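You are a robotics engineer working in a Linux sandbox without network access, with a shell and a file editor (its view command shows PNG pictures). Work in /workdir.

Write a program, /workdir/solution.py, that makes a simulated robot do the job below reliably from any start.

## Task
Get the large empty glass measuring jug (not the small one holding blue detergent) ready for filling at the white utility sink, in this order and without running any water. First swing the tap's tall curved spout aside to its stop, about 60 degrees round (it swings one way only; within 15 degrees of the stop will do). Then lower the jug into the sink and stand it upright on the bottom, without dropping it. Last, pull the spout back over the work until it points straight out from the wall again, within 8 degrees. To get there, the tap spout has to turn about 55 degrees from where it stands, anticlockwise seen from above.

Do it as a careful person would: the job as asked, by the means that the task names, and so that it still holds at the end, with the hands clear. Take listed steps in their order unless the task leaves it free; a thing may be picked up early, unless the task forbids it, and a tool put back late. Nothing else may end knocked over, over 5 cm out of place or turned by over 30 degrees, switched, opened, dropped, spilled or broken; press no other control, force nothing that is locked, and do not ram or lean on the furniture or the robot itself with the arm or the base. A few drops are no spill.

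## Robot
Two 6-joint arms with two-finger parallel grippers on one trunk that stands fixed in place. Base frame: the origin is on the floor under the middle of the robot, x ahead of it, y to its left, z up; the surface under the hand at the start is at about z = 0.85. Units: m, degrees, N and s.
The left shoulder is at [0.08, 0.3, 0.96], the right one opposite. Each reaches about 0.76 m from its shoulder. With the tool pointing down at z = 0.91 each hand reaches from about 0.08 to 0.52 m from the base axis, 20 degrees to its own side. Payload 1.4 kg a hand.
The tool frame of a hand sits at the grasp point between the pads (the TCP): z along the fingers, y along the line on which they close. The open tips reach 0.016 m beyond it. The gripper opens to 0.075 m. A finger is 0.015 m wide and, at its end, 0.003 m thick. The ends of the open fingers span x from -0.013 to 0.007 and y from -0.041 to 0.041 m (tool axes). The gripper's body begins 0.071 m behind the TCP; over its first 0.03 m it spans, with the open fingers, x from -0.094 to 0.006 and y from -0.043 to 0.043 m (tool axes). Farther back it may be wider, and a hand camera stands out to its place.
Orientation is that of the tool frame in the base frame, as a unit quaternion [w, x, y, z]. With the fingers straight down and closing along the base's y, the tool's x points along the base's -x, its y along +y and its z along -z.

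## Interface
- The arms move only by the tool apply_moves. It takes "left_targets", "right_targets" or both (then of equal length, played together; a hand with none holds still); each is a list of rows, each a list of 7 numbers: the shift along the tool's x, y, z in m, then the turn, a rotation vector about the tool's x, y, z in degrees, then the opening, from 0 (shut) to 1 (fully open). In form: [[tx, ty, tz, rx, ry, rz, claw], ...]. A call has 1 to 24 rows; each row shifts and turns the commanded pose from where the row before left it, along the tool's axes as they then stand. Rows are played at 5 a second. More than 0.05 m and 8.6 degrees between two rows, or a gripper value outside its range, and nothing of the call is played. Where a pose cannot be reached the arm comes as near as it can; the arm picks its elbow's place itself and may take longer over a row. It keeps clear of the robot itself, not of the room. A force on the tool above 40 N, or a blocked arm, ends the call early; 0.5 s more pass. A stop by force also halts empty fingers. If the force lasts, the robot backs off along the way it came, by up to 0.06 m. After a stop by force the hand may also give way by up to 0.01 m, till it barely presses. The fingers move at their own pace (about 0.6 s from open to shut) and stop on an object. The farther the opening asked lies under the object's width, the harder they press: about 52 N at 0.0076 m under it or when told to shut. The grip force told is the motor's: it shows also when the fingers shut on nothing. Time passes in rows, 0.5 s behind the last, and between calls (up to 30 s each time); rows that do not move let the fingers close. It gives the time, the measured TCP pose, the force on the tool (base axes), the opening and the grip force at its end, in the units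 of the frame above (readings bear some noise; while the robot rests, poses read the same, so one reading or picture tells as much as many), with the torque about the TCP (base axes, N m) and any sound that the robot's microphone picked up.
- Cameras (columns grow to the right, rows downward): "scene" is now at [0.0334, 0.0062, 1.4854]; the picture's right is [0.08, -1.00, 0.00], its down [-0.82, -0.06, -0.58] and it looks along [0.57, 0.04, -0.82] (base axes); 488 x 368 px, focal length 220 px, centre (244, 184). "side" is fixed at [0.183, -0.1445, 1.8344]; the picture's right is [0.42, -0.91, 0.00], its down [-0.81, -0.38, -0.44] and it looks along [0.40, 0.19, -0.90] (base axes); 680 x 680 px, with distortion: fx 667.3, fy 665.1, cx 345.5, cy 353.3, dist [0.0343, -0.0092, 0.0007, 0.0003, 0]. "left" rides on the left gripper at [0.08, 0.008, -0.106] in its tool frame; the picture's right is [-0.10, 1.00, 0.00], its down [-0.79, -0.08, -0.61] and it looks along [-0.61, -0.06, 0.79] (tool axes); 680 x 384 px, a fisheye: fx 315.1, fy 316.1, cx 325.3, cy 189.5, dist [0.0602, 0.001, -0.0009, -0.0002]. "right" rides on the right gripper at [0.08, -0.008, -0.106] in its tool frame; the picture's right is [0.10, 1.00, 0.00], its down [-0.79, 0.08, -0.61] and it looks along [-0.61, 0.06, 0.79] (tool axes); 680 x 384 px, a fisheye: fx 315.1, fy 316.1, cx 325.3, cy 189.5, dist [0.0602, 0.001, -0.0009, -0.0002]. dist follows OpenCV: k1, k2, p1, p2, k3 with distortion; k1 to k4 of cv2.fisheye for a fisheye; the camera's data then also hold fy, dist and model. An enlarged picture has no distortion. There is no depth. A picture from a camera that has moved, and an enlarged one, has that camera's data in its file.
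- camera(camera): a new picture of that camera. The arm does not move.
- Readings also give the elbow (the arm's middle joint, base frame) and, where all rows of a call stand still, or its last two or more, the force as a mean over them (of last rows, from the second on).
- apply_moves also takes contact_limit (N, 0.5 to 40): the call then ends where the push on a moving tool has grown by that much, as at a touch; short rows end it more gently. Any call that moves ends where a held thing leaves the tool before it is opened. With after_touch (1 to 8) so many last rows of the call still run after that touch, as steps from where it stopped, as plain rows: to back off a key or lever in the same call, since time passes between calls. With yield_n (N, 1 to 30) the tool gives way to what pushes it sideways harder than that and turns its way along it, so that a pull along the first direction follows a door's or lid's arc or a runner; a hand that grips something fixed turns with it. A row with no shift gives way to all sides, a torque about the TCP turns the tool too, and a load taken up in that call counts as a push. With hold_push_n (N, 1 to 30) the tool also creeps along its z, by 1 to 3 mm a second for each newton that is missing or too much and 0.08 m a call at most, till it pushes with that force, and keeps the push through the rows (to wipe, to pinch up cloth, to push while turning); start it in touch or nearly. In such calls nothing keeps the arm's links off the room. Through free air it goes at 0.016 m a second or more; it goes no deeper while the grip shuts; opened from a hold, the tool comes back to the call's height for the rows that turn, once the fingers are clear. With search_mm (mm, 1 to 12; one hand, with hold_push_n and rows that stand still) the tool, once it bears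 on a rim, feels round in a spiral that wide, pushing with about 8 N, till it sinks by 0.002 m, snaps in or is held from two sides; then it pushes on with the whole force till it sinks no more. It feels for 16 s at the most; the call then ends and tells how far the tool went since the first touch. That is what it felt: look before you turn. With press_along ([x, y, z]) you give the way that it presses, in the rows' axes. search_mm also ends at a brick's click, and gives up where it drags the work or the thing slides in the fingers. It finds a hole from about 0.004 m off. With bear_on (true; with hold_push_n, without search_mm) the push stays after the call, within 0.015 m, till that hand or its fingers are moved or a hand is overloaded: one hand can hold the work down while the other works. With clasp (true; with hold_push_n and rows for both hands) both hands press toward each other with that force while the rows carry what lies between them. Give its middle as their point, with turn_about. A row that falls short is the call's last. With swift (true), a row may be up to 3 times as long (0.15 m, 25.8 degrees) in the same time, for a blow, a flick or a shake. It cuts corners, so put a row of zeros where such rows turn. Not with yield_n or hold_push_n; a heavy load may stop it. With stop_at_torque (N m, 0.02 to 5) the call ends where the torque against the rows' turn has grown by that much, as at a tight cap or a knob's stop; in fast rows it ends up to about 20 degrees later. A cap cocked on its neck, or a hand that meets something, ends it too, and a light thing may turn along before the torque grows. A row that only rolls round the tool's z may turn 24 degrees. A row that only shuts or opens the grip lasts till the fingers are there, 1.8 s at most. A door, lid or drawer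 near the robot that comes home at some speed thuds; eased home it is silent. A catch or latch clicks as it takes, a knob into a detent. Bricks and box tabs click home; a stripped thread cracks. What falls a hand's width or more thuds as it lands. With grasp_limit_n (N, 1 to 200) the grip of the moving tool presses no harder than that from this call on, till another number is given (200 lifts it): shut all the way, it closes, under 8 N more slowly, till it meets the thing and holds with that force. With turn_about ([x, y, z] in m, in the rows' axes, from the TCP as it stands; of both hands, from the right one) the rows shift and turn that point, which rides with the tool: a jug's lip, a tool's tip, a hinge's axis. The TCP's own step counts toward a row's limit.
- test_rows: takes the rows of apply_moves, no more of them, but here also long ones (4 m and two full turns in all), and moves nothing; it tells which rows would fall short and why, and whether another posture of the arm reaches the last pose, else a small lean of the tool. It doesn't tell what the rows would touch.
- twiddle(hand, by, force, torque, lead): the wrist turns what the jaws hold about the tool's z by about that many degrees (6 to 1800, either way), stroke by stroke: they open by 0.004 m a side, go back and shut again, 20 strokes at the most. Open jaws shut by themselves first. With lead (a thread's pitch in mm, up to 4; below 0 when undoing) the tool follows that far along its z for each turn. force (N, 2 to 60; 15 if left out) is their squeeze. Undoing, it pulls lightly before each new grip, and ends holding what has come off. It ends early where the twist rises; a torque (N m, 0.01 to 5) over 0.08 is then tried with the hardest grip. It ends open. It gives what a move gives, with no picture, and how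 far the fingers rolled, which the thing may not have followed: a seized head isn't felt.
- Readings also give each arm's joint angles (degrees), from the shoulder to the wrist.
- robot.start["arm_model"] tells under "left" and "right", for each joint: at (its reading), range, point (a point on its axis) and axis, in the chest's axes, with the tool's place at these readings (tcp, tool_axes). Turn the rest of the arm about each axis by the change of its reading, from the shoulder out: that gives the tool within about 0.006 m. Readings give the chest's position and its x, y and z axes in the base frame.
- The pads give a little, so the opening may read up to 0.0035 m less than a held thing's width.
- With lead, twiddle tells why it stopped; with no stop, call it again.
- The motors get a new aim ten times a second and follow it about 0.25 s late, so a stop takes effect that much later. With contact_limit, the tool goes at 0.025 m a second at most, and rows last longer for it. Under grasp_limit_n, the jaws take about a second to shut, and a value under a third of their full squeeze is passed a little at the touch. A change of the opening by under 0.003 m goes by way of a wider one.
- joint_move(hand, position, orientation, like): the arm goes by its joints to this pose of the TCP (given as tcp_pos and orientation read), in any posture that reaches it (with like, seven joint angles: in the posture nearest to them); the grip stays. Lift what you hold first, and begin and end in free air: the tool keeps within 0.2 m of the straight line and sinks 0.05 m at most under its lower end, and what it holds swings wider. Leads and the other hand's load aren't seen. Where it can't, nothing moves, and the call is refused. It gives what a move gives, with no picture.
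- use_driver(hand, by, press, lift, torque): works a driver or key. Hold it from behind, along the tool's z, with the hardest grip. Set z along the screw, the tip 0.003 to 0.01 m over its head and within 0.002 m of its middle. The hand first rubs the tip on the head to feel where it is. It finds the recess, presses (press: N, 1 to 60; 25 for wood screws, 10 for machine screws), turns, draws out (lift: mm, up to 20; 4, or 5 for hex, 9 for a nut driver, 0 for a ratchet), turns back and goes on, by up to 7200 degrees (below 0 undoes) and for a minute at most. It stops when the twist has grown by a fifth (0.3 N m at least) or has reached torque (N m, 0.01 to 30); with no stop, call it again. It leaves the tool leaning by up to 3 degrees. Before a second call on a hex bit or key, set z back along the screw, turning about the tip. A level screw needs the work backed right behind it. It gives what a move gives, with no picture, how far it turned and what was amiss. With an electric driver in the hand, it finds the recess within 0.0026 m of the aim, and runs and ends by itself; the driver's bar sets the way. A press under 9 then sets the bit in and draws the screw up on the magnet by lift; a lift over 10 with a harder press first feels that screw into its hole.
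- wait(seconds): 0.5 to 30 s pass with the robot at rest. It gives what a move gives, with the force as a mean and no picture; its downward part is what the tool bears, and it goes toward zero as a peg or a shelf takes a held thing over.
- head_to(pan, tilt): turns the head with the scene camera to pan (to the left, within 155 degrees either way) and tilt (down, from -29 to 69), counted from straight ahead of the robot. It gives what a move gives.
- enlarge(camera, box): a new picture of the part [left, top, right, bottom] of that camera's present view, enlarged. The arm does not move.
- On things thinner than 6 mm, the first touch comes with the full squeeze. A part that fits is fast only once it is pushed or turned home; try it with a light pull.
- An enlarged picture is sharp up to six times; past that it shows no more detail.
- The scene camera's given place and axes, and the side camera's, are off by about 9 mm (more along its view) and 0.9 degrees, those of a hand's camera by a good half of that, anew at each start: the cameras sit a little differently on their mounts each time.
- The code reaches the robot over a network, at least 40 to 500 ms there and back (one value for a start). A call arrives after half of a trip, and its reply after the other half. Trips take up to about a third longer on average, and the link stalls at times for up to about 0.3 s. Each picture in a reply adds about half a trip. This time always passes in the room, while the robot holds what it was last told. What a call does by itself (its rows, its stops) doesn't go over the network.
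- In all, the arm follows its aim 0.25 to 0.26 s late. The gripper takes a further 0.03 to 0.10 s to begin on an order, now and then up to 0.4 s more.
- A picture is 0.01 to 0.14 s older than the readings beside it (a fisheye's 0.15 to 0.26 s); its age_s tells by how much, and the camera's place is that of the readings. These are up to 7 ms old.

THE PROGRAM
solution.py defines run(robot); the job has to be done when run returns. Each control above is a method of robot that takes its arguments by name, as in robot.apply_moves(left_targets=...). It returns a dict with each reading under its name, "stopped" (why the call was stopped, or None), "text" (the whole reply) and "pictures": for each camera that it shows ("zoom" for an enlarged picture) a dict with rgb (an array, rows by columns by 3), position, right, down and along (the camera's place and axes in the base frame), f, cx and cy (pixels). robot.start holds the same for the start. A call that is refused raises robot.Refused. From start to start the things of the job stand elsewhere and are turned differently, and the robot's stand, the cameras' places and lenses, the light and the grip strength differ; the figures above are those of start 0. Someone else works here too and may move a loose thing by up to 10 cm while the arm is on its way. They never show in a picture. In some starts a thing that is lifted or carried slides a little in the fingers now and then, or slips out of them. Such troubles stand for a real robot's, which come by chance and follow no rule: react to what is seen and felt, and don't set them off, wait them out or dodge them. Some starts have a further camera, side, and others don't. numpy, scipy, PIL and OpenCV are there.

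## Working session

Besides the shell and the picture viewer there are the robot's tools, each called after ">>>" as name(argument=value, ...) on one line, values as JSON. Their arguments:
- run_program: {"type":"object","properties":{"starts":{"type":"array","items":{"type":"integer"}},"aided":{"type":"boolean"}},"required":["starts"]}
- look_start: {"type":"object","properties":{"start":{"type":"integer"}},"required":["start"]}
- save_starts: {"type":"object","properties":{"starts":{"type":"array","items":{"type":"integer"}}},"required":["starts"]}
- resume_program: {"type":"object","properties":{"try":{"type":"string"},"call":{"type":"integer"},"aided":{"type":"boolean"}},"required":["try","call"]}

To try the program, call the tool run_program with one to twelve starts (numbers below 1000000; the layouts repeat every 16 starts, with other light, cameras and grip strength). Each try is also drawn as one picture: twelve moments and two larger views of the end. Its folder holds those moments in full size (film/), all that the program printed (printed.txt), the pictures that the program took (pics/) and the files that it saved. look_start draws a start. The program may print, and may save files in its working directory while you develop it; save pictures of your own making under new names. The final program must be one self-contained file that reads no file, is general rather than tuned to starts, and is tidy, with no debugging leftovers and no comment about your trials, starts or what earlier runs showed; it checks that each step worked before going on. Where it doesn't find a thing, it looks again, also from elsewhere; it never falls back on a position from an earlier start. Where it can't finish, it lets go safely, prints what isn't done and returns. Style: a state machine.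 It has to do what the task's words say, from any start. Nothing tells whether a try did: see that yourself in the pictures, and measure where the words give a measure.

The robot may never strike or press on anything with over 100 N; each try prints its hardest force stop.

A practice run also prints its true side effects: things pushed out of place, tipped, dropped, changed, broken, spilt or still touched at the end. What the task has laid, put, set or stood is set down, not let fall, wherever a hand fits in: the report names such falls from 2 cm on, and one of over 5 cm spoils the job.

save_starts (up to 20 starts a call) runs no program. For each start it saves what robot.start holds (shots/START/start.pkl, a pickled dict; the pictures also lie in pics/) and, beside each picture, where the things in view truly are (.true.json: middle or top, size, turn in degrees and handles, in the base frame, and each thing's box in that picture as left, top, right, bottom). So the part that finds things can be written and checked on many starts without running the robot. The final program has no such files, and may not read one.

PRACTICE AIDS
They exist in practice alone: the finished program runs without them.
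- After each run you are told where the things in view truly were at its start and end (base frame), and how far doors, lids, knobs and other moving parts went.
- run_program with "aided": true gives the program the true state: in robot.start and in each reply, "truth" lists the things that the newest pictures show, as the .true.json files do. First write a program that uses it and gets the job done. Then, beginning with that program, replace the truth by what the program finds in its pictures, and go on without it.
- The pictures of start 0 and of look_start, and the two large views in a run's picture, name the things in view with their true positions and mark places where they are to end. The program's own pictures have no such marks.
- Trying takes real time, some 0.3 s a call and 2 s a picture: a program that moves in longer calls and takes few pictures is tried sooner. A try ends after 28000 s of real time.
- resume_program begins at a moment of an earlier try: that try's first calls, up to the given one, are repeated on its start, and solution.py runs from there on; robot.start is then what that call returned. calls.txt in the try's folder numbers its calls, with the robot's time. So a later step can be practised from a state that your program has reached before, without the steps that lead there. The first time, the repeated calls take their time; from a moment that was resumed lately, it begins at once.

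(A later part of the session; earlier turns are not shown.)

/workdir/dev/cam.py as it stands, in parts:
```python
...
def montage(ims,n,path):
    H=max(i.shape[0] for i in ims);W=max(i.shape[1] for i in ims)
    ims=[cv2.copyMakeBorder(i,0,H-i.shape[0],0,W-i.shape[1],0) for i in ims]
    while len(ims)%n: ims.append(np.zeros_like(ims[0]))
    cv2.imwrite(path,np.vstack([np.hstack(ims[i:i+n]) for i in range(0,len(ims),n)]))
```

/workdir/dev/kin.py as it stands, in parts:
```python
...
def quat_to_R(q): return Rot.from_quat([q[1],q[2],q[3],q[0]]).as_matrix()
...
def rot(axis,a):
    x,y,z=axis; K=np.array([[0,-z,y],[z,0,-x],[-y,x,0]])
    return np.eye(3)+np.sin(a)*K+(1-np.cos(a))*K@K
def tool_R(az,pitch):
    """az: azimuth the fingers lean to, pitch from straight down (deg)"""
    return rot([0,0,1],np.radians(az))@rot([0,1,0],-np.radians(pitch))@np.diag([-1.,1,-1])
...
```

View /workdir/m.png

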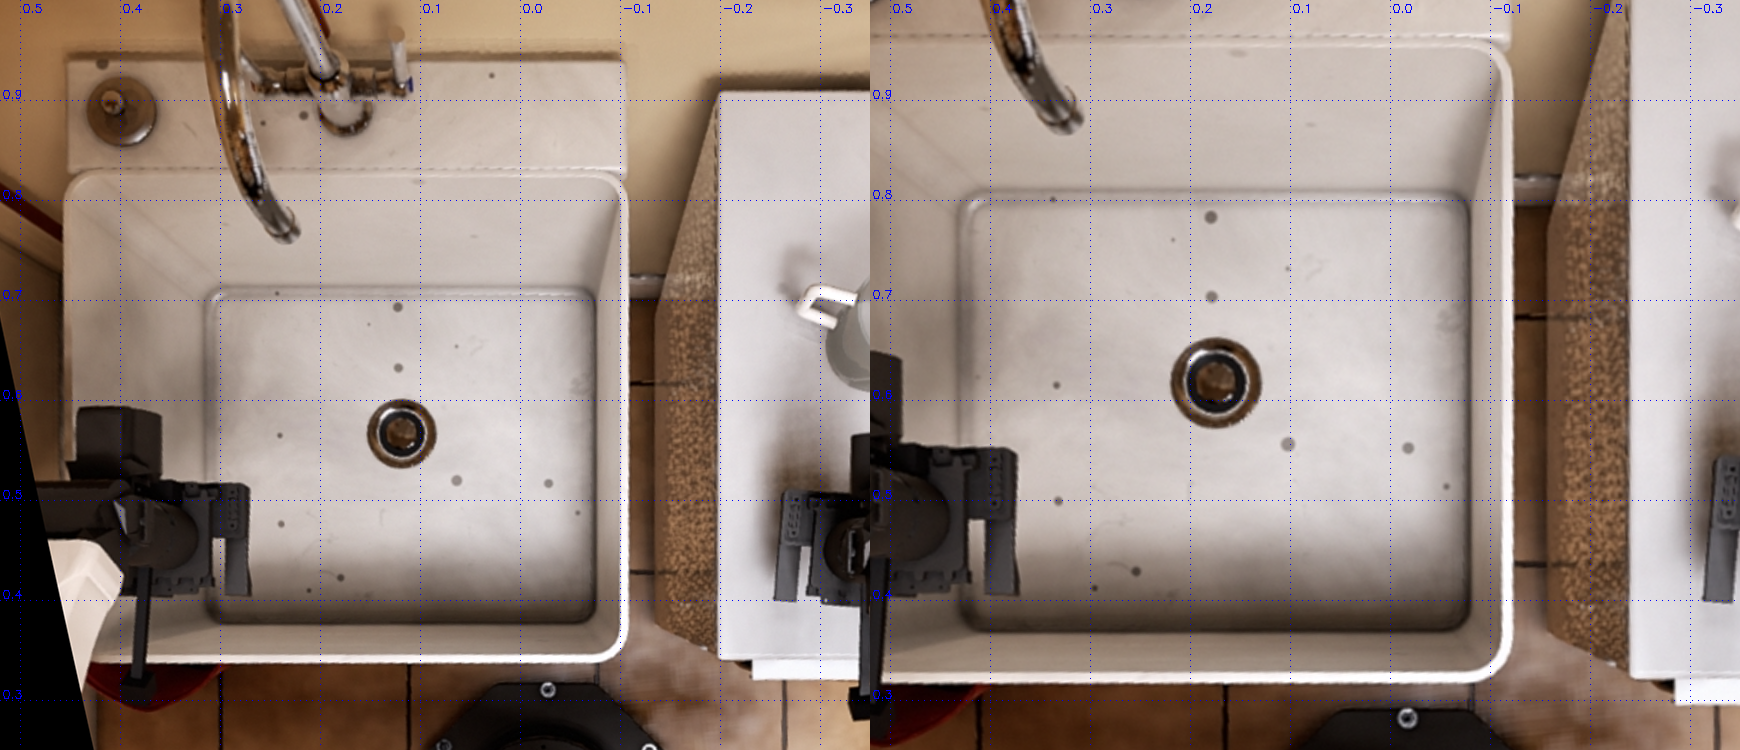

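```bash
cd /workdir && cat > dev/base.py <<'EOF'
import pickle
np.set_printoptions(precision=4,suppress=True,linewidth=150)
LOG=[]
def rows(p0,R0,p1,R1,claw,step=0.03,turn=6):
    rv=Rot.from_matrix(R0.T@R1).as_rotvec()
    n=int(max(1,np.ceil(np.linalg.norm(p1-p0)/step),np.ceil(np.degrees(np.linalg.norm(rv))/turn)))
    out=[];R=R0
    for i in range(n):
        out.append([*map(float,R.T@(p1-p0)/n),*map(float,np.degrees(rv/n)),claw]); R=R@Rot.from_rotvec(rv/n).as_matrix()
    return out
class Dev:
    def __init__(s,robot):
        s.r=robot; st=robot.start; s.last=st
        s.cmd={h:(np.array(st[h+'_tcp_pos']),quat_to_R(st[h+'_orientation'])) for h in('left','right')}
        s.claw={'left':1,'right':1}; s.T={t['name']:t for t in st.get('truth',[])}; s.n=0
    def go(s,h,p=None,R=None,claw=None,step=0.03,turn=6,hold=0,tag='',**k):
        p=s.cmd[h][0] if p is None else np.array(p,float); R=s.cmd[h][1] if R is None else R
        if claw is not None: s.claw[h]=claw
        rw=rows(*s.cmd[h],p,R,s.claw[h],step,turn)+[[0,0,0,0,0,0,s.claw[h]]]*hold; s.cmd[h]=(p,R)
        for i in range(0,len(rw),24):
            r=s.r.apply_moves(**{h+'_targets':rw[i:i+24]},**k); s.n+=1
            if r['stopped']: break
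        s.last=r
        e=Rot.from_matrix(quat_to_R(r[h+'_orientation'])@R.T).as_rotvec(degrees=True)
        print(s.n,tag,h,'cmd',p,'err',np.array(r[h+'_tcp_pos'])-p,np.round(e,1),'F',r[h+'_contact_force'],r.get(h+'_mean force'),'w',r[h+'_width'],r[h+'_grasp_force'],'t',r['time_s'],r['stopped'] or '',[ (k,v) for k,v in r.items() if 'sound' in k or 'heard' in k])
        if r['stopped']: s.cmd[h]=(np.array(r[h+'_tcp_pos']),quat_to_R(r[h+'_orientation']))
        return r
    def pic(s,cam='scene',box=None,tag=''):
        r=s.r.camera(camera=cam) if box is None else s.r.enlarge(camera=cam,box=[int(b) for b in box]); s.n+=1
        for t in r.get('truth',[]): s.T[t['name']]=t
        LOG.append((tag,dict(r,last={k:v for k,v in s.last.items() if k!='pictures'},T=dict(s.T),cmd=dict(s.cmd))))
        return list(r['pictures'].values())[0]
    def zoom(s,P,k=4,tag=''):
        c=s.scene; d=np.array(P)-c['position']; z=d@c['along']; u=c['cx']+c['f']*(d@c['right'])/z; v=c['cy']+c['f']*(d@c['down'])/z
        w,h=244/k,184/k; u=np.clip(u,w,488-w); v=np.clip(v,h,368-h)
        return s.pic('scene',[u-w,v-h,u+w,v+h],tag)
    def head(s,pan,tilt):
        s.r.head_to(pan=pan,tilt=tilt); s.n+=1; s.scene=s.pic('scene',tag='head')
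    def jug(s,tag=''):
        j=s.T['measuring jug']; print('   JUG',tag,j['centre'],'yaw',j['yaw'],'tilt',j['tilt'],j['foot_top_z']); return j
    def save(s): pickle.dump(LOG,open('log.pkl','wb'))
EOF
cat dev/kin.py dev/base.py > solution.py && cat >> solution.py <<'EOF'
def run(robot):
    D=Dev(robot); h='right'
    p,R=D.cmd[h]; D.go(h,p+[0,0,0.11]); D.go(h,[0.33,-0.42,1.08],tool_R(0,45))
    D.head(-25,45)
    for pitch,d in ((35,0.018),(50,0.012),(50,0.02),(62,0.012)):
        j=D.jug('before'); c=np.array(j['centre']); th=np.radians(pitch)
        back=(d+0.007*np.sin(th))*np.tan(th)+0.007*np.cos(th); front=0.016*np.sin(th)+0.008*np.cos(th)
        g=np.array([c[0]+(back-front)/2,c[1]+0.046,0.98-d]); R=tool_R(0,pitch)
        print('=== pitch',pitch,d)
        D.go(h,g+[-0.04,0,0.09],R,claw=0.8); D.pic('right',tag='pre')
        D.go(h,g+[0,0,0.04]); r=D.go(h,g,step=0.01)
        D.go(h,g+(g-np.array(r[h+'_tcp_pos'])),hold=2)
        D.pic('right',tag='at'); D.zoom(g,4,'at'); D.jug('at')
        D.go(h,claw=0,hold=3); D.zoom(g,4,'shut'); D.jug('shut')
        D.go(h,g+[0,0,0.05],step=0.01,hold=3); D.pic('right',tag='up'); D.zoom(g,4,'up'); D.jug('up')
        D.go(h,g+[0.1,0.05,0.05]); D.go(h,g+[0,0,0.05],hold=5); D.zoom(g,4,'carried'); D.jug('carried')
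        r=D.go(h,g+[0,0,-0.02],step=0.004,contact_limit=5); D.zoom(g,4,'down'); D.jug('down'); print(r['text'])
        D.go(h,hold=3)
        D.go(h,claw=0.5,hold=3); D.go(h,g+[-0.02,0,0.09],step=0.015); D.zoom(g,4,'free'); D.jug('free')
    D.go(h,[0.33,-0.3,1.15],tool_R(30,60))
    for R in (tool_R(0,90)@rot([0,0,1],np.radians(70)),tool_R(0,90)@rot([0,0,1],np.radians(-70)),tool_R(70,80)):
        D.go(h,[0.42,-0.1,1.15],R,claw=1); D.zoom(np.array([0.42,-0.1,1.15])-0.08*R[:,2],1.8,'hand')
    D.save()
EOF
```

```text
(no output)
```

>>> run_program(starts=[0], aided=true)

```text
start 0: the program ran to its end; ended at 112 s after 95 calls; force stops 0; side effects: none; picture: runs/003_start0/film.png
truly, at the start (base frame, m): tap spout middle [0.795, 0.22, 1.13], turned to 0.0 degrees (shut 0.0, open 60.0); measuring jug middle [0.427, -0.293, 0.915], turned -146.0 degrees; utility sink middle [0.633, 0.22, 0.43], turned -90.0 degrees; tumble dryer program dial middle [0.316, -0.445, 0.776], turned to -0.0 degrees (shut 0.0, open 315.0); tumble dryer water tank middle [0.398, -0.262, 0.768], slid to 0.0 (shut 0.0, open 0.2); tumble dryer power button middle [0.324, -0.6, 0.76], slid to -0.0 (shut 0.0, open 0.002); tumble dryer start button middle [0.324, -0.705, 0.76], slid to -0.0 (shut 0.0, open 0.002); tumble dryer door middle [0.323, -0.452, 0.442], turned to 0.0 degrees (shut 0.0, open 130.0)
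truly, at the end (base frame, m): tap spout middle [0.795, 0.22, 1.13], turned to 0.0 degrees (shut 0.0, open 60.0); measuring jug middle [0.342, -0.243, 0.915], turned 132.0 degrees; utility sink middle [0.633, 0.22, 0.43], turned -90.0 degrees; tumble dryer water tank middle [0.398, -0.262, 0.768], slid to 0.0 (shut 0.0, open 0.2)
truly, parts that move: tap spout turns from 0 (shut) to 60 (open) degrees: 0 at the start, 0 to 0 on the way, 0 at the end; tumble dryer program dial turns from 0 (shut) to 315 (open) degrees: -0 at the start, -0 to -0 on the way, -0 at the end; tumble dryer water tank slides from 0 (shut) to 200 (open) mm: 0 at the start, 0 to 0 on the way, 0 at the end; tumble dryer power button slides from 0 (shut) to 2 (open) mm: -0 at the start, -0 to -0 on the way, -0 at the end; tumble dryer start button slides from 0 (shut) to 2 (open) mm: -0 at the start, -0 to -0 on the way, -0 at the end; tumble dryer door turns from 0 (shut) to 130 (open) degrees: 0 at the start, 0 to 0 on the way, 0 at the end
1  -0.0083] [-0.2  2.2 -0.3] F [1.9, 1.2, -0.4] [1.45, 2.12, -0.11] w 0.0067 51.7 t 89.0  []
   JUG carried [0.345, -0.243, 0.946] yaw 133.0 tilt 3 [0.876, 1.015]
83  right cmd [ 0.3698 -0.216   0.948 ] err [-0.007  -0.001   0.0343] [-0.3  2.3 -0. ] F [0.4, 0.2, -1.4] None w 0.0067 52.0 t 91.6 stopped in row 9 (right hand): the force on the tool changed by as much as was asked; the commanded pose now lies on the row's line, as far along as the tool got []
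   JUG down [0.342, -0.245, 0.919] yaw 133.0 tilt 3 [0.849, 0.988]
time_s: 91.6
left_tcp_pos: [0.397, 0.2998, 0.8861]
left_orientation: [0.0, 0.005, 1.0, 0.004]
left_contact_force: [0.2, 0.7, -0.8]
left_ft_torque: [-0.01, -0.03, 0.02]
left_width: 0.0752
left_grasp_force: 0.0
left_joint angles: [0.3, 26.6, 0.0, 93.1, 60.2, 90.5, -0.3]
left_elbow: [0.1968, 0.2999, 1.1971]
right_tcp_pos: [0.3628, -0.217, 0.9823]
right_orientation: [0.498, -0.001, 0.867, -0.002]
right_contact_force: [0.4, 0.2, -1.4]
right_ft_torque: [0.03, -0.1, 0.0]
right_width: 0.0067
right_grasp_force: 52.0
right_joint angles: [24.7, -29.6, 0.0, 143.7, 8.8, 111.4, 12.9]
right_elbow: [-0.0411, -0.3463, 1.1908]
right joints allow a turn about the tool's z of: [110.0, -130.0]
chest position: [-0.0, -0.0, 0.9598]
chest axes: [[1.0, 0.0, 0.0], [0.0, 1.0, 0.0], [0.0, 0.0, 1.0]]
head pan, tilt: [-25.0, 45.1]
stopped in row 9 (right hand): the force on the tool changed by as much as was asked; the commanded pose now lies on the row's line, as far along as the tool got
85  right cmd [ 0.3628 -0.217   0.9823] err [0. 0. 0.] [0. 0. 0.] F [0.5, 0.0, -1.3] [0.23, -0.17, -0.92] w 0.0067 52.2 t 93.2  []
86  right cmd [ 0.3628 -0.217   0.9823] err [-0.0001  0.      0.    ] [-0.1  0.   0.1] F [2.2, 0.2, 0.5] [1.79, 0.87, 0.14] w 0.0378 0.1 t 94.8  []
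87  right cmd [ 0.3498 -0.216   1.058 ] err [ 0.0003  0.0009 -0.0039] [-0.4  0.5  0.3] F [0.0, -1.6, -2.5] None w 0.0378 0.0 t 96.6  []
   JUG free [0.342, -0.243, 0.915] yaw 132.0 tilt 0 [0.85, 0.98]
89  right cmd [ 0.33 -0.3   1.15] err [-0.0001  0.0001 -0.002 ] [-0.1  0.6 -0.7] F [-0.6, 1.9, -3.9] None w 0.0378 0.1 t 98.6  []
90  right cmd [ 0.42 -0.1   1.15] err [-0.0015 -0.0036 -0.003 ] [-0.9  0.6  0. ] F [-0.1, -1.9, 1.3] None w 0.0748 0.0 t 102.3  []
92  right cmd [ 0.42 -0.1   1.15] err [ 0.0008 -0.0016  0.0036] [0.4 0.2 0.4] F [1.6, 2.5, 4.1] None w 0.0748 0.1 t 107.9  []
94  right cmd [ 0.42 -0.1   1.15] err [-0.0018 -0.0017 -0.0033] [-0.3  0.6 -0.3] F [-4.7, 0.7, -1.8] None w 0.0748 0.0 t 111.9  []
```

```bash
cd /workdir/runs/003_start0; grep -E '^[0-9]+ |JUG|===' printed.txt | cut -c1-210; ls pics | grep png | tr '\n' ' '
```

```text
1  right cmd [ 0.3796 -0.4094  0.9958] err [-0.0016  0.0008 -0.0048] [ 0.1  0.3 -0.1] F [-2.1, 0.9, -1.6] None w 0.0751 0.0 t 1.4  []
2  right cmd [ 0.33 -0.42  1.08] err [0.0005 0.0004 0.0023] [ 0.1  0.6 -0.3] F [3.0, -0.6, 3.4] None w 0.0751 0.1 t 3.6  []
   JUG before [0.427, -0.293, 0.915] yaw -146.0 tilt 0 [0.85, 0.98]
=== pitch 35 0.018
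5  right cmd [ 0.3897 -0.247   1.052 ] err [-0.0021  0.002  -0.0015] [ 0.  -0.3  0.3] F [-4.3, -1.4, -4.9] None w 0.0602 0.0 t 7.2  []
7  right cmd [ 0.4297 -0.247   1.002 ] err [-0.003  -0.0017  0.0057] [-0.  -0.7 -0.3] F [0.3, 1.1, 2.8] None w 0.0602 0.0 t 8.6  []
8  right cmd [ 0.4297 -0.247   0.962 ] err [ 0.0009 -0.0008  0.0064] [-0.  -0.7 -0.3] F [0.4, 0.9, 1.7] None w 0.0602 0.0 t 10.2  []
9  right cmd [ 0.4288 -0.2462  0.9556] err [ 0.0007 -0.0012  0.0046] [-0.1 -0.7 -0.1] F [0.5, 0.4, 1.2] [1.92, 0.57, 2.17] w 0.0602 0.0 t 11.4  []
   JUG at [0.427, -0.293, 0.915] yaw -146.0 tilt 0 [0.85, 0.98]
12  right cmd [ 0.4288 -0.2462  0.9556] err [ 0.0024 -0.0035  0.0062] [-0.8 -1.3 -0.2] F [-0.2, -0.7, 3.0] [-0.13, -0.04, 2.99] w 0.0047 52.1 t 13.6  []
   JUG shut [0.409, -0.301, 0.917] yaw -174.0 tilt 5 [0.844, 0.989]
14  right cmd [ 0.4297 -0.247   1.012 ] err [-0.0049 -0.0008 -0.0079] [-0.3  1.5  0. ] F [-2.8, -0.8, -4.2] [-4.07, -0.83, -4.68] w 0.0046 51.6 t 16.1  []
   JUG up [0.4, -0.297, 0.959] yaw -174.0 tilt 2 [0.891, 1.027]
17  right cmd [ 0.5297 -0.197   1.012 ] err [-0.0041 -0.0005 -0.0054] [0.3 1.3 0.3] F [-10.1, -2.9, -6.5] None w 0.0046 51.9 t 17.9  []
18  right cmd [ 0.4297 -0.247   1.012 ] err [-0.0017  0.0015 -0.01  ] [-0.1  2.4 -0.4] F [3.6, 0.7, -1.0] [3.69, 1.46, -0.06] w 0.0046 51.6 t 20.3  []
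   JUG carried [0.403, -0.294, 0.957] yaw -174.0 tilt 1 [0.89, 1.024]
20  right cmd [ 0.4297 -0.247   0.942 ] err [-0.0048  0.0023  0.019 ] [ 0.1  1.8 -0.2] F [0.1, -0.3, 0.3] None w 0.0046 51.5 t 23.9 stopped in row 14 (right hand): the force on the tool changed by as much as wa
   JUG down [0.401, -0.294, 0.916] yaw -174.0 tilt 2 [0.848, 0.983]
22  right cmd [ 0.4249 -0.2447  0.961 ] err [0. 0. 0.] [0. 0. 0.] F [0.4, 0.2, 0.1] [0.08, -0.05, 0.26] w 0.0046 51.7 t 25.4  []
23  right cmd [ 0.4249 -0.2447  0.961 ] err [0.     0.0001 0.    ] [0. 0. 0.] F [-0.1, -0.7, 0.3] [0.13, -0.1, -0.2] w 0.0378 0.0 t 27.0  []
24  right cmd [ 0.4097 -0.247   1.052 ] err [ 0.0006 -0.0009 -0.004 ] [-0.1  0.6 -0. ] F [-0.3, 0.1, -2.5] None w 0.0378 0.1 t 29.0  []
   JUG free [0.404, -0.294, 0.915] yaw -174.0 tilt 0 [0.85, 0.98]
   JUG before [0.404, -0.294, 0.915] yaw -174.0 tilt 0 [0.85, 0.98]
=== pitch 50 0.012
26  right cmd [ 0.3679 -0.248   1.058 ] err [0.0014 0.     0.    ] [0.1 0.2 0. ] F [2.2, 0.2, 3.7] None w 0.0598 0.0 t 30.4  []
28  right cmd [ 0.4079 -0.248   1.008 ] err [0.0008 0.0004 0.0053] [ 0.3 -0.6 -0.4] F [-1.8, 0.0, 0.3] None w 0.0598 0.1 t 31.8  []
29  right cmd [ 0.4079 -0.248   0.968 ] err [-0.0003 -0.0003  0.0063] [ 0.3 -0.7 -0.4] F [0.9, 1.0, 3.4] None w 0.0598 0.1 t 33.4  []
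30  right cmd [ 0.4082 -0.2477  0.9617] err [ 0.003  -0.0003  0.0096] [ 0.4 -1.6 -0.2] F [0.7, 1.5, 3.5] [0.89, 1.48, 3.83] w 0.0598 0.1 t 34.6  []
   JUG at [0.404, -0.294, 0.915] yaw -174.0 tilt 0 [0.85, 0.98]
33  right cmd [ 0.4082 -0.2477  0.9617] err [ 0.0044 -0.0034  0.0106] [-0.5 -2.1 -0.2] F [0.2, 0.7, 4.2] [-0.05, 0.17, 3.68] w 0.0058 52.2 t 36.8  []
   JUG shut [0.39, -0.291, 0.916] yaw 159.0 tilt 3 [0.847, 0.985]
35  right cmd [ 0.4079 -0.248   1.018 ] err [-0.006  -0.0011 -0.0145] [-0.4  2.7  0.1] F [1.5, -0.1, -5.0] [-0.12, -0.66, -5.28] w 0.0058 52.3 t 39.4  []
   JUG up [0.375, -0.287, 0.947] yaw 159.0 tilt 2 [0.879, 1.015]
38  right cmd [ 0.5079 -0.198   1.018 ] err [-0.0062  0.0012 -0.0066] [0.2 1.7 0.5] F [-7.7, -3.2, -5.9] None w 0.0058 52.0 t 41.1  []
39  right cmd [ 0.4079 -0.248   1.018 ] err [-0.0035  0.0012 -0.0078] [ 0.1  1.8 -0.3] F [3.2, 2.2, 0.2] [3.2, 1.65, 0.0] w 0.0058 52.1 t 43.5  []
   JUG carried [0.378, -0.283, 0.953] yaw 159.0 tilt 2 [0.885, 1.021]
41  right cmd [ 0.4079 -0.248   0.948 ] err [-0.0019  0.0009  0.0258] [ 0.2  0.3 -0.1] F [0.2, -0.2, -1.1] None w 0.0058 52.2 t 47.0 stopped in row 13 (right hand): the force on the tool changed by as much as w
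   JUG down [0.381, -0.283, 0.916] yaw 159.0 tilt 1 [0.85, 0.983]
43  right cmd [ 0.406  -0.2471  0.9738] err [0. 0. 0.] [0. 0. 0.] F [-0.9, -0.3, -0.8] [-0.8, 0.4, -0.89] w 0.0058 51.9 t 48.5  []
44  right cmd [ 0.406  -0.2471  0.9738] err [-0.0009  0.0001 -0.0005] [-0.   0.2  0. ] F [-1.4, 0.3, -0.8] [-1.1, -0.06, -1.31] w 0.0379 0.1 t 50.1  []
45  right cmd [ 0.3879 -0.248   1.058 ] err [ 0.0011  0.0005 -0.0053] [0.2 1.  0.2] F [-1.2, -0.9, -4.0] None w 0.0379 0.0 t 52.0  []
   JUG free [0.382, -0.282, 0.915] yaw 159.0 tilt 0 [0.85, 0.98]
   JUG before [0.382, -0.282, 0.915] yaw 159.0 tilt 0 [0.85, 0.98]
=== pitch 50 0.02
47  right cmd [ 0.3507 -0.236   1.05  ] err [0.0037 0.0007 0.0019] [ 0.5 -0.1  0.1] F [3.3, 0.0, 2.1] None w 0.0601 0.1 t 53.1  []
49  right cmd [ 0.3907 -0.236   1.    ] err [ 0.     -0.0002  0.0029] [ 0.4 -0.1 -0.3] F [2.0, 0.7, 2.3] None w 0.0601 0.1 t 54.5  []
50  right cmd [ 0.3907 -0.236   0.96  ] err [0.0033 0.0013 0.0092] [ 0.5 -1.2 -0.3] F [1.1, 0.5, 3.6] None w 0.0601 0.4 t 56.1  []
51  right cmd [ 0.3873 -0.2373  0.9508] err [0.0099 0.0016 0.0161] [ 0.7 -2.8 -0.3] F [1.6, 0.5, 3.9] [1.87, 1.07, 4.49] w 0.0601 0.2 t 57.4  []
   JUG at [0.382, -0.282, 0.915] yaw 159.0 tilt 0 [0.85, 0.981]
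54  right cmd [ 0.3873 -0.2373  0.9508] err [ 0.0091 -0.0008  0.0166] [ 0.  -2.9 -0.1] F [-0.1, 0.2, 4.4] [-0.54, 0.61, 4.51] w 0.0091 51.5 t 59.4  []
   JUG shut [0.374, -0.269, 0.917] yaw 140.0 tilt 3 [0.847, 0.986]
56  right cmd [ 0.3907 -0.236   1.01  ] err [-0.0066 -0.0019 -0.0126] [-0.5  3.  -0.1] F [0.0, -0.9, -4.5] [-0.13, -0.66, -4.95] w 0.009 51.9 t 62.0  []
   JUG up [0.357, -0.268, 0.947] yaw 140.0 tilt 3 [0.879, 1.016]
59  right cmd [ 0.4907 -0.186   1.01  ] err [-0.0092  0.0013 -0.0115] [-0.1  3.   0.5] F [-6.3, -2.9, -4.4] None w 0.009 52.5 t 63.8  []
60  right cmd [ 0.3907 -0.236   1.01  ] err [-0.003   0.0009 -0.0085] [ 0.1  2.2 -0.2] F [2.3, 2.1, 0.4] [2.61, 1.9, 0.17] w 0.009 51.9 t 66.2  []
   JUG carried [0.361, -0.263, 0.951] yaw 140.0 tilt 3 [0.882, 1.02]
62  right cmd [ 0.3907 -0.236   0.94  ] err [-0.0048  0.0013  0.0284] [ 0.3  1.3 -0. ] F [-0.7, 0.3, -1.2] None w 0.009 52.2 t 69.4 stopped in row 12 (right hand): the force on the tool changed by as much as wa
   JUG down [0.361, -0.264, 0.918] yaw 140.0 tilt 3 [0.849, 0.986]
64  right cmd [ 0.3859 -0.2347  0.9684] err [0. 0. 0.] [0. 0. 0.] F [0.1, -0.1, -0.1] [-0.66, -0.16, -1.36] w 0.009 52.4 t 71.0  []
65  right cmd [ 0.3859 -0.2347  0.9684] err [ 0.     -0.0002  0.    ] [ 0.1 -0.   0. ] F [1.1, 0.7, -0.1] [0.35, 0.71, -0.13] w 0.0378 0.0 t 72.6  []
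66  right cmd [ 0.3707 -0.236   1.05  ] err [-0.0015 -0.0005 -0.0065] [-0.1  0.5  0.2] F [-0.4, -2.1, -2.7] None w 0.0378 0.0 t 74.4  []
   JUG free [0.36, -0.262, 0.915] yaw 140.0 tilt 0 [0.85, 0.98]
   JUG before [0.36, -0.262, 0.915] yaw 140.0 tilt 0 [0.85, 0.98]
=== pitch 62 0.012
68  right cmd [ 0.3298 -0.216   1.058 ] err [-0.001   0.0008  0.0011] [0.1 0.9 0.1] F [2.7, 0.1, 1.5] None w 0.06 0.1 t 75.8  []
70  right cmd [ 0.3698 -0.216   1.008 ] err [-0.0027  0.0003  0.0027] [ 0.2 -0.  -0.1] F [-1.0, 1.0, 3.1] None w 0.06 0.1 t 77.1  []
71  right cmd [ 0.3698 -0.216   0.968 ] err [0.0017 0.     0.01  ] [ 0.6 -1.2 -0.3] F [-1.6, 1.4, 3.2] None w 0.06 0.0 t 78.8  []
72  right cmd [ 0.3681 -0.216   0.958 ] err [0.0075 0.0019 0.0199] [ 1.4 -3.3 -0.4] F [-0.2, 0.2, 5.0] [-0.56, 0.13, 5.44] w 0.06 0.0 t 80.0  []
   JUG at [0.361, -0.262, 0.915] yaw 139.0 tilt 0 [0.85, 0.98]
75  right cmd [ 0.3681 -0.216   0.958 ] err [ 0.0077 -0.0008  0.0178] [ 0.7 -3.4 -1. ] F [-2.0, 0.9, 4.5] [-1.66, -0.44, 4.62] w 0.009 51.4 t 82.1  []
   JUG shut [0.356, -0.252, 0.917] yaw 131.0 tilt 6 [0.843, 0.991]
77  right cmd [ 0.3698 -0.216   1.018 ] err [-0.0057 -0.0031 -0.0168] [-1.1  2.9  0.1] F [0.2, 0.0, -4.9] [-0.76, -0.41, -5.08] w 0.0067 51.7 t 84.9  []
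   JUG up [0.342, -0.247, 0.938] yaw 134.0 tilt 3 [0.869, 1.007]
80  right cmd [ 0.4698 -0.166   1.018 ] err [-0.0096 -0.0028 -0.0153] [-0.7  3.3  0.5] F [-4.1, -4.0, -3.1] None w 0.0067 52.1 t 86.6  []
81  right cmd [ 0.3698 -0.216   1.018 ] err [-0.0035 -0.001  -0.0083] [-0.2  2.2 -0.3] F [1.9, 1.2, -0.4] [1.45, 2.12, -0.11] w 0.0067 51.7 t 89.0  []
   JUG carried [0.345, -0.243, 0.946] yaw 133.0 tilt 3 [0.876, 1.015]
83  right cmd [ 0.3698 -0.216   0.948 ] err [-0.007  -0.001   0.0343] [-0.3  2.3 -0. ] F [0.4, 0.2, -1.4] None w 0.0067 52.0 t 91.6 stopped in row 9 (right hand): the force on the tool changed by as much as was
   JUG down [0.342, -0.245, 0.919] yaw 133.0 tilt 3 [0.849, 0.988]
85  right cmd [ 0.3628 -0.217   0.9823] err [0. 0. 0.] [0. 0. 0.] F [0.5, 0.0, -1.3] [0.23, -0.17, -0.92] w 0.0067 52.2 t 93.2  []
86  right cmd [ 0.3628 -0.217   0.9823] err [-0.0001  0.      0.    ] [-0.1  0.   0.1] F [2.2, 0.2, 0.5] [1.79, 0.87, 0.14] w 0.0378 0.1 t 94.8  []
87  right cmd [ 0.3498 -0.216   1.058 ] err [ 0.0003  0.0009 -0.0039] [-0.4  0.5  0.3] F [0.0, -1.6, -2.5] None w 0.0378 0.0 t 96.6  []
   JUG free [0.342, -0.243, 0.915] yaw 132.0 tilt 0 [0.85, 0.98]
89  right cmd [ 0.33 -0.3   1.15] err [-0.0001  0.0001 -0.002 ] [-0.1  0.6 -0.7] F [-0.6, 1.9, -3.9] None w 0.0378 0.1 t 98.6  []
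90  right cmd [ 0.42 -0.1   1.15] err [-0.0015 -0.0036 -0.003 ] [-0.9  0.6  0. ] F [-0.1, -1.9, 1.3] None w 0.0748 0.0 t 102.3  []
92  right cmd [ 0.42 -0.1   1.15] err [ 0.0008 -0.0016  0.0036] [0.4 0.2 0.4] F [1.6, 2.5, 4.1] None w 0.0748 0.1 t 107.9  []
94  right cmd [ 0.42 -0.1   1.15] err [-0.0018 -0.0017 -0.0033] [-0.3  0.6 -0.3] F [-4.7, 0.7, -1.8] None w 0.0748 0.0 t 111.9  []
000_left.png 000_right.png 000_scene.png 000_side.png 005_scene.png 007_right.png 012_right.png 013_zoom.png 015_zoom.png 018_right.png 019_zoom.png 022_zoom.png 025_zoom.png 030_zoom.png 032_right.png 037_right.png 038_zoom.png 040_zoom.png 042_right.png 043_zoom.png 047_zoom.png 050_zoom.png 054_zoom.png 057_right.png 062_right.png 063_zoom.png 065_zoom.png 067_right.png 068_zoom.png 072_zoom.png 075_zoom.png 079_zoom.png 082_right.png 087_right.png 088_zoom.png 090_zoom.png 092_right.png 093_zoom.png 097_zoom.png 100_zoom.png 105_zoom.png 109_zoom.png 112_zoom.png 114_zoom.png 
```

```bash
cd /workdir; python3 -c "
import sys; sys.path.insert(0,'dev')
from cam import *
d='runs/003_start0/pics/'
montage([cv2.imread(d+n+'.png') for n in '013_zoom 015_zoom 019_zoom 063_zoom 065_zoom 068_zoom 109_zoom 112_zoom 114_zoom'.split()],3,'m.png')
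montage([cv2.imread(d+n+'.png')[::-1,::-1] for n in '007_right 012_right 018_right 057_right 062_right 067_right'.split()],3,'m2.png')"
```

```text
(no output)
```

View /workdir/m.png

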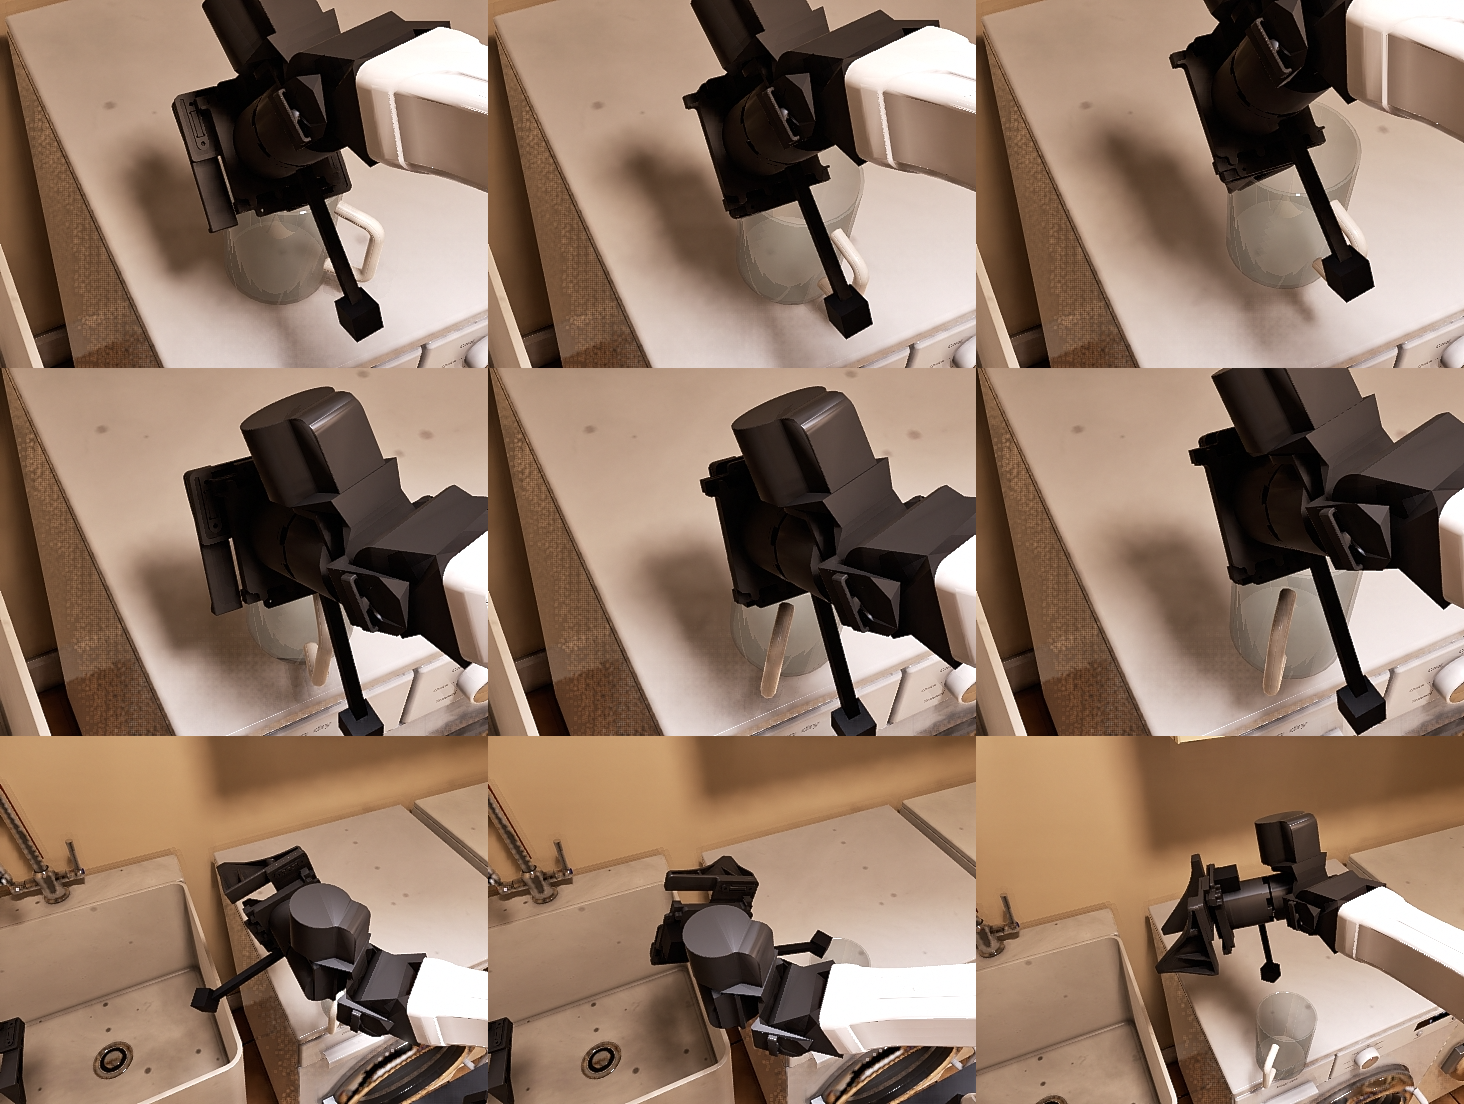

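View /workdir/m2.png

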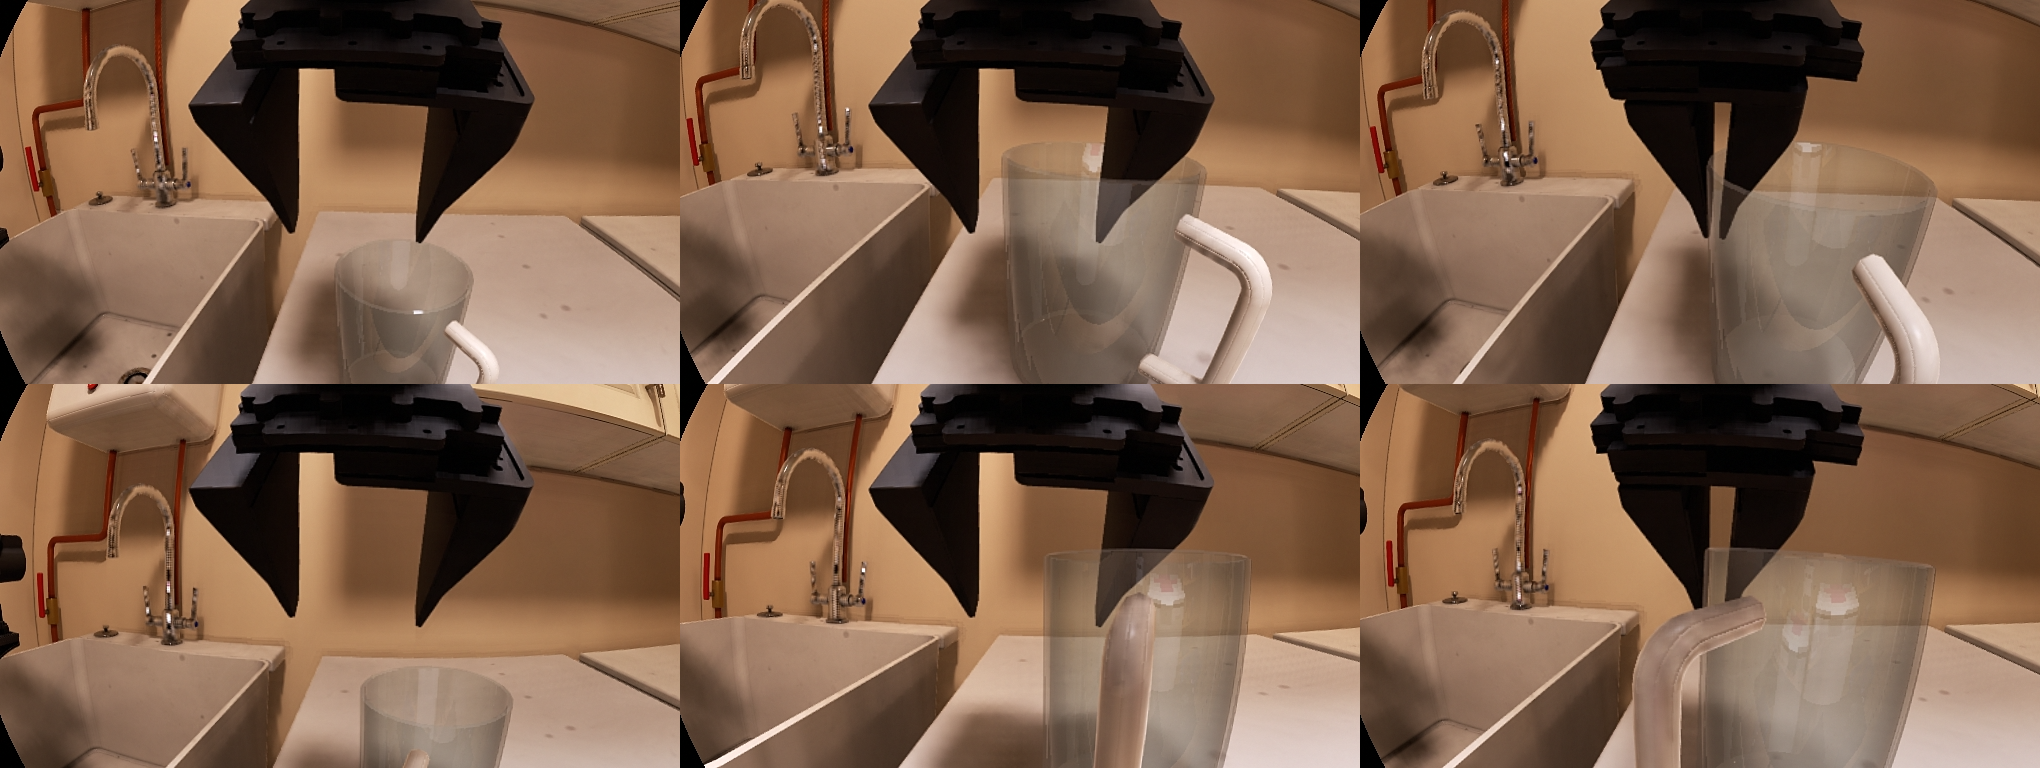

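```bash
cd /workdir && cat > dev/aided.py <<'EOF'
BASE={'left':np.array([0.06,0.3]),'right':np.array([0.06,-0.3])}
def cart(h,c):
    b,r,z,pt=c; return np.r_[BASE[h]+r*np.array([np.cos(np.radians(b)),np.sin(np.radians(b))]),z],tool_R(b,pt)
def cyl(h,p,pt):
    d=np.array(p[:2])-BASE[h]; return np.array([np.degrees(np.arctan2(d[1],d[0])),np.hypot(*d),p[2],pt])
def ok(c,sl=0.015):
    _,r,z,pt=c; t=np.radians(pt); x=r-0.02-(0.24*np.sin(t)-0.044*np.cos(t)); y=z-0.96+0.24*np.cos(t)+0.044*np.sin(t); d=np.hypot(x,y)
    if d>0.516-sl: return False
    e=np.degrees(np.arctan2(y,x)-np.arccos((d*d+0.252**2-0.264**2)/(2*d*0.252))); return e-pt+76<84
def minpitch(cs,lo=35):
    for pt in range(lo,100):
        if all(ok([*c[:3],pt]) for c in cs): return pt
    return 100
class A(Dev):
    def path(s,h,cs,claw=None,step=0.03,hold=0,tag='',**k):
        if claw is not None: s.claw[h]=claw
        p,R=s.cmd[h]; rw=[]; cur=s.cy.get(h)
        for c in cs:
            c=np.array(c,float)
            if cur is None: pts=[c]
            else:
                L=np.sqrt((np.radians(c[0]-cur[0])*max(c[1],cur[1]))**2+np.sum((c-cur)[1:3]**2))
                n=int(max(1,np.ceil(L/step),np.ceil(np.hypot(c[0]-cur[0],c[3]-cur[3])/6))); pts=[cur+(c-cur)*(i+1)/n for i in range(n)]
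            for q in pts:
                p1,R1=cart(h,q); rw+=rows(p,R,p1,R1,s.claw[h],0.04,8); p,R=p1,R1
            cur=c
        rw+=[[0,0,0,0,0,0,s.claw[h]]]*hold; s.cy[h]=cur; s.cmd[h]=(p,R)
        for i in range(0,len(rw),24):
            r=s.r.apply_moves(**{h+'_targets':rw[i:i+24]},**k); s.n+=1
            if r['stopped']: break
        s.last=r; m=s.meas(h)
        print(s.n,tag,h[0],np.round(cur,3),'err',np.round(m-cur,3),'F',r[h+'_contact_force'],'w',r[h+'_width'],r[h+'_grasp_force'],'t',r['time_s'],r['stopped'] or '',[l for l in r['text'].split('\n') if not l.startswith(('left_','right_','chest','head','time_s','left joints','right joints','stopped'))])
        if r['stopped']: s.cmd[h]=(np.array(r[h+'_tcp_pos']),quat_to_R(r[h+'_orientation'])); s.cy[h]=m
        return r
    def meas(s,h):
        R=quat_to_R(s.last[h+'_orientation']); return cyl(h,s.last[h+'_tcp_pos'],np.degrees(np.arccos(-R[2,2])))
    def settle(s,h,c,tag='settle'):
        e=np.array(c)-s.meas(h); e[3]=0; return s.path(h,[s.cy[h]+e],tag=tag)
def axis(j): 
    a=np.radians(j['yaw']); return np.array(j['centre'][:2])-0.022*np.array([np.cos(a),np.sin(a)])
def pinch(h,ax,side,zrim,pt):
    c=cyl(h,[*ax,0],pt); th=np.radians(pt); d=np.interp(pt,[30,50,65],[0.022,0.016,0.009])
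    back=(d+0.007*np.sin(th))*np.tan(th)+0.007*np.cos(th); front=0.016*np.sin(th)+0.008*np.cos(th)
    return np.array([c[0]+side*np.degrees(np.arcsin(0.046/c[1])),np.sqrt(c[1]**2-0.046**2)+(back-front)/2,zrim-d,pt])
PARK={'right':[-70,0.28,1.10,40],'left':[0,0.22,1.10,40]}
def run(robot):
    D=A(robot); D.cy={}
    for h in ('right','left'):
        p,R=D.cmd[h]; c=cyl(h,p,0); D.go(h,p+[0,0,0.06])
        D.go(h,p+[0,0,0.14],tool_R(0,minpitch([c+[0,0,0.14,0]],0)))
        D.path(h,[[c[0],c[1],1.10,40],PARK[h]],tag='park')
    D.head(-3,42); piv=np.array(D.T['tap spout']['pivot']); ys=piv[1]
    def out(phi): return np.array([piv[0]-0.19*np.cos(np.radians(phi)),ys-0.19*np.sin(np.radians(phi)),1.093])
    def spout(tag): D.zoom([0.80,ys-0.06,1.06],3,'spout'); print('   SPOUT',tag,D.T['tap spout']['now']); return D.T['tap spout']['now']
    D.zoom([0.58,ys,0.8],1.7,'sink'); spout('start')
    sh=min(BASE,key=lambda h:max(cyl(h,out(f),0)[1] for f in (0,56)))
    def swing(a,b):
        g=lambda f:cyl(sh,out(f),100)+[0,0.004,0,0]
        D.path(sh,[g(a)-[0,0.3,0,30],g(a)-[0,0.09,0,0]],claw=0.9,tag='prespout'); D.pic(sh,tag='prespout')
        D.path(sh,[g(a)],step=0.015,tag='in'); D.pic(sh,tag='atspout')
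        D.path(sh,[D.cy[sh]],claw=0,hold=5,grasp_limit_n=20,tag='grip'); D.pic('scene',tag='x'); print('   SPOUT',D.T['tap spout']['now'])
        D.path(sh,[g(f) for f in np.linspace(a,b,18)[1:]],tag='swing'); D.pic(sh,tag='swung'); print('   SPOUT',D.T['tap spout']['now'])
        D.path(sh,[D.cy[sh]],claw=0.7,hold=3,grasp_limit_n=200,tag='open')
        D.path(sh,[g(b)-[0,0.09,0,0],g(b)-[0,0.3,0,30],PARK[sh]],tag='away')
    swing(0,56); phi=spout('aside')
    def find():
        D.zoom([0.6,ys-0.62,0.88],2.2,'dryer'); j=D.T['measuring jug']; D.zoom(j['centre'],5.5,'jug'); return D.jug('seen')
    def carry(h,dest,zf):
        j=find(); ax=axis(j); b=cyl(h,[*ax,0],0)[0]; side=-1 if np.sin(np.radians(j['yaw']-b))>0 else 1
        g=pinch(h,ax,side,0.98,50); pt=minpitch([g,g+[0,-0.015,0.045,0],g+[0,-0.03,0.07,0]]); g=pinch(h,ax,side,0.98,pt)
        far=np.array([b,max(g[1]-0.12,0.2),1.07,0]); far[3]=minpitch([far])
        D.path(h,[far],claw=0.95,tag='far'); D.pic(h,tag='far'); j=D.jug('far'); g=pinch(h,axis(j),side,0.98,pt)
        D.path(h,[g+[0,-0.025,0.075,0],g+[0,-0.02,0.05,0]],tag='near'); D.pic(h,tag='near'); j=D.jug('near'); g=pinch(h,axis(j),side,0.98,pt)
        D.path(h,[g],step=0.01,tag='down'); D.settle(h,g); D.pic(h,tag='at'); D.jug('at')
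        D.path(h,[D.cy[h]],claw=0,hold=4,tag='shut'); D.pic(h,tag='shut'); D.jug('shut'); zg=D.meas(h)[2]
        lift=0.045 if zf>0.8 else 0.075
        e=pinch(h,dest,side,0.98,pt); e[2]=zg
        r=D.path(h,[g+[0,-0.008,0.03,0],g+[0,-0.03,lift,0]],step=0.012,tag='lift'); D.pic(h,tag='held'); D.jug('lifted')
        if r[h+'_width']<0.002: return False
        r=D.path(h,[e+[0,0,lift,0]],step=0.025,tag='carry'); D.pic(h,tag='held'); D.jug('carried')
        if r[h+'_width']<0.002: return False
        e[2]+=zf-0.85
        if zf<0.8: r=D.path(h,[e+[0,0,0.04,0]],step=0.025,tag='lower'); D.pic(h,tag='held'); D.jug('lowered')
        if r[h+'_width']<0.002: return False
        D.path(h,[e+[0,0,0.01,0]],step=0.008,tag='set')
        for i in range(5):
            z=D.meas(h)[2]; D.path(h,[D.cy[h]-[0,0,0.01,0]],step=0.005,tag='set')
            if z-D.meas(h)[2]<0.003: break
        D.pic(h,tag='set'); D.jug('set'); print('   dz',D.meas(h)[2]-e[2])
        c=D.cy[h].copy(); c[2]=D.meas(h)[2]-0.004
        D.path(h,[c],tag='ease'); D.path(h,[c],claw=0.6,hold=3,tag='open')
        D.path(h,[c+[0,0,0.06,0]],step=0.012,tag='up'); D.pic(h,tag='left'); D.jug('left')
        D.path(h,[[c[0],c[1],1.06,max(pt,minpitch([[0,c[1],1.06]]))],PARK[h]],tag='park'); return True
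    for h,dest,zf in (('right',[0.395,ys-0.437],0.85),('left',[0.65,ys],0.553)):
        for k in range(3):
            if carry(h,dest,zf): break
            c=D.cy[h]; D.path(h,[c],claw=0.9,hold=3); D.path(h,[[c[0],c[1],1.08,max(c[3],minpitch([[0,c[1],1.08]]))],PARK[h]],tag='park')
    D.zoom([0.58,ys,0.8],1.7,'sinkjug'); D.zoom([0.65,ys,0.62],5.5,'jug'); D.jug('final')
    swing(phi,-3); spout('back'); D.save()
EOF
cat dev/kin.py dev/base.py dev/aided.py > solution.py
```

```text
(no output)
```

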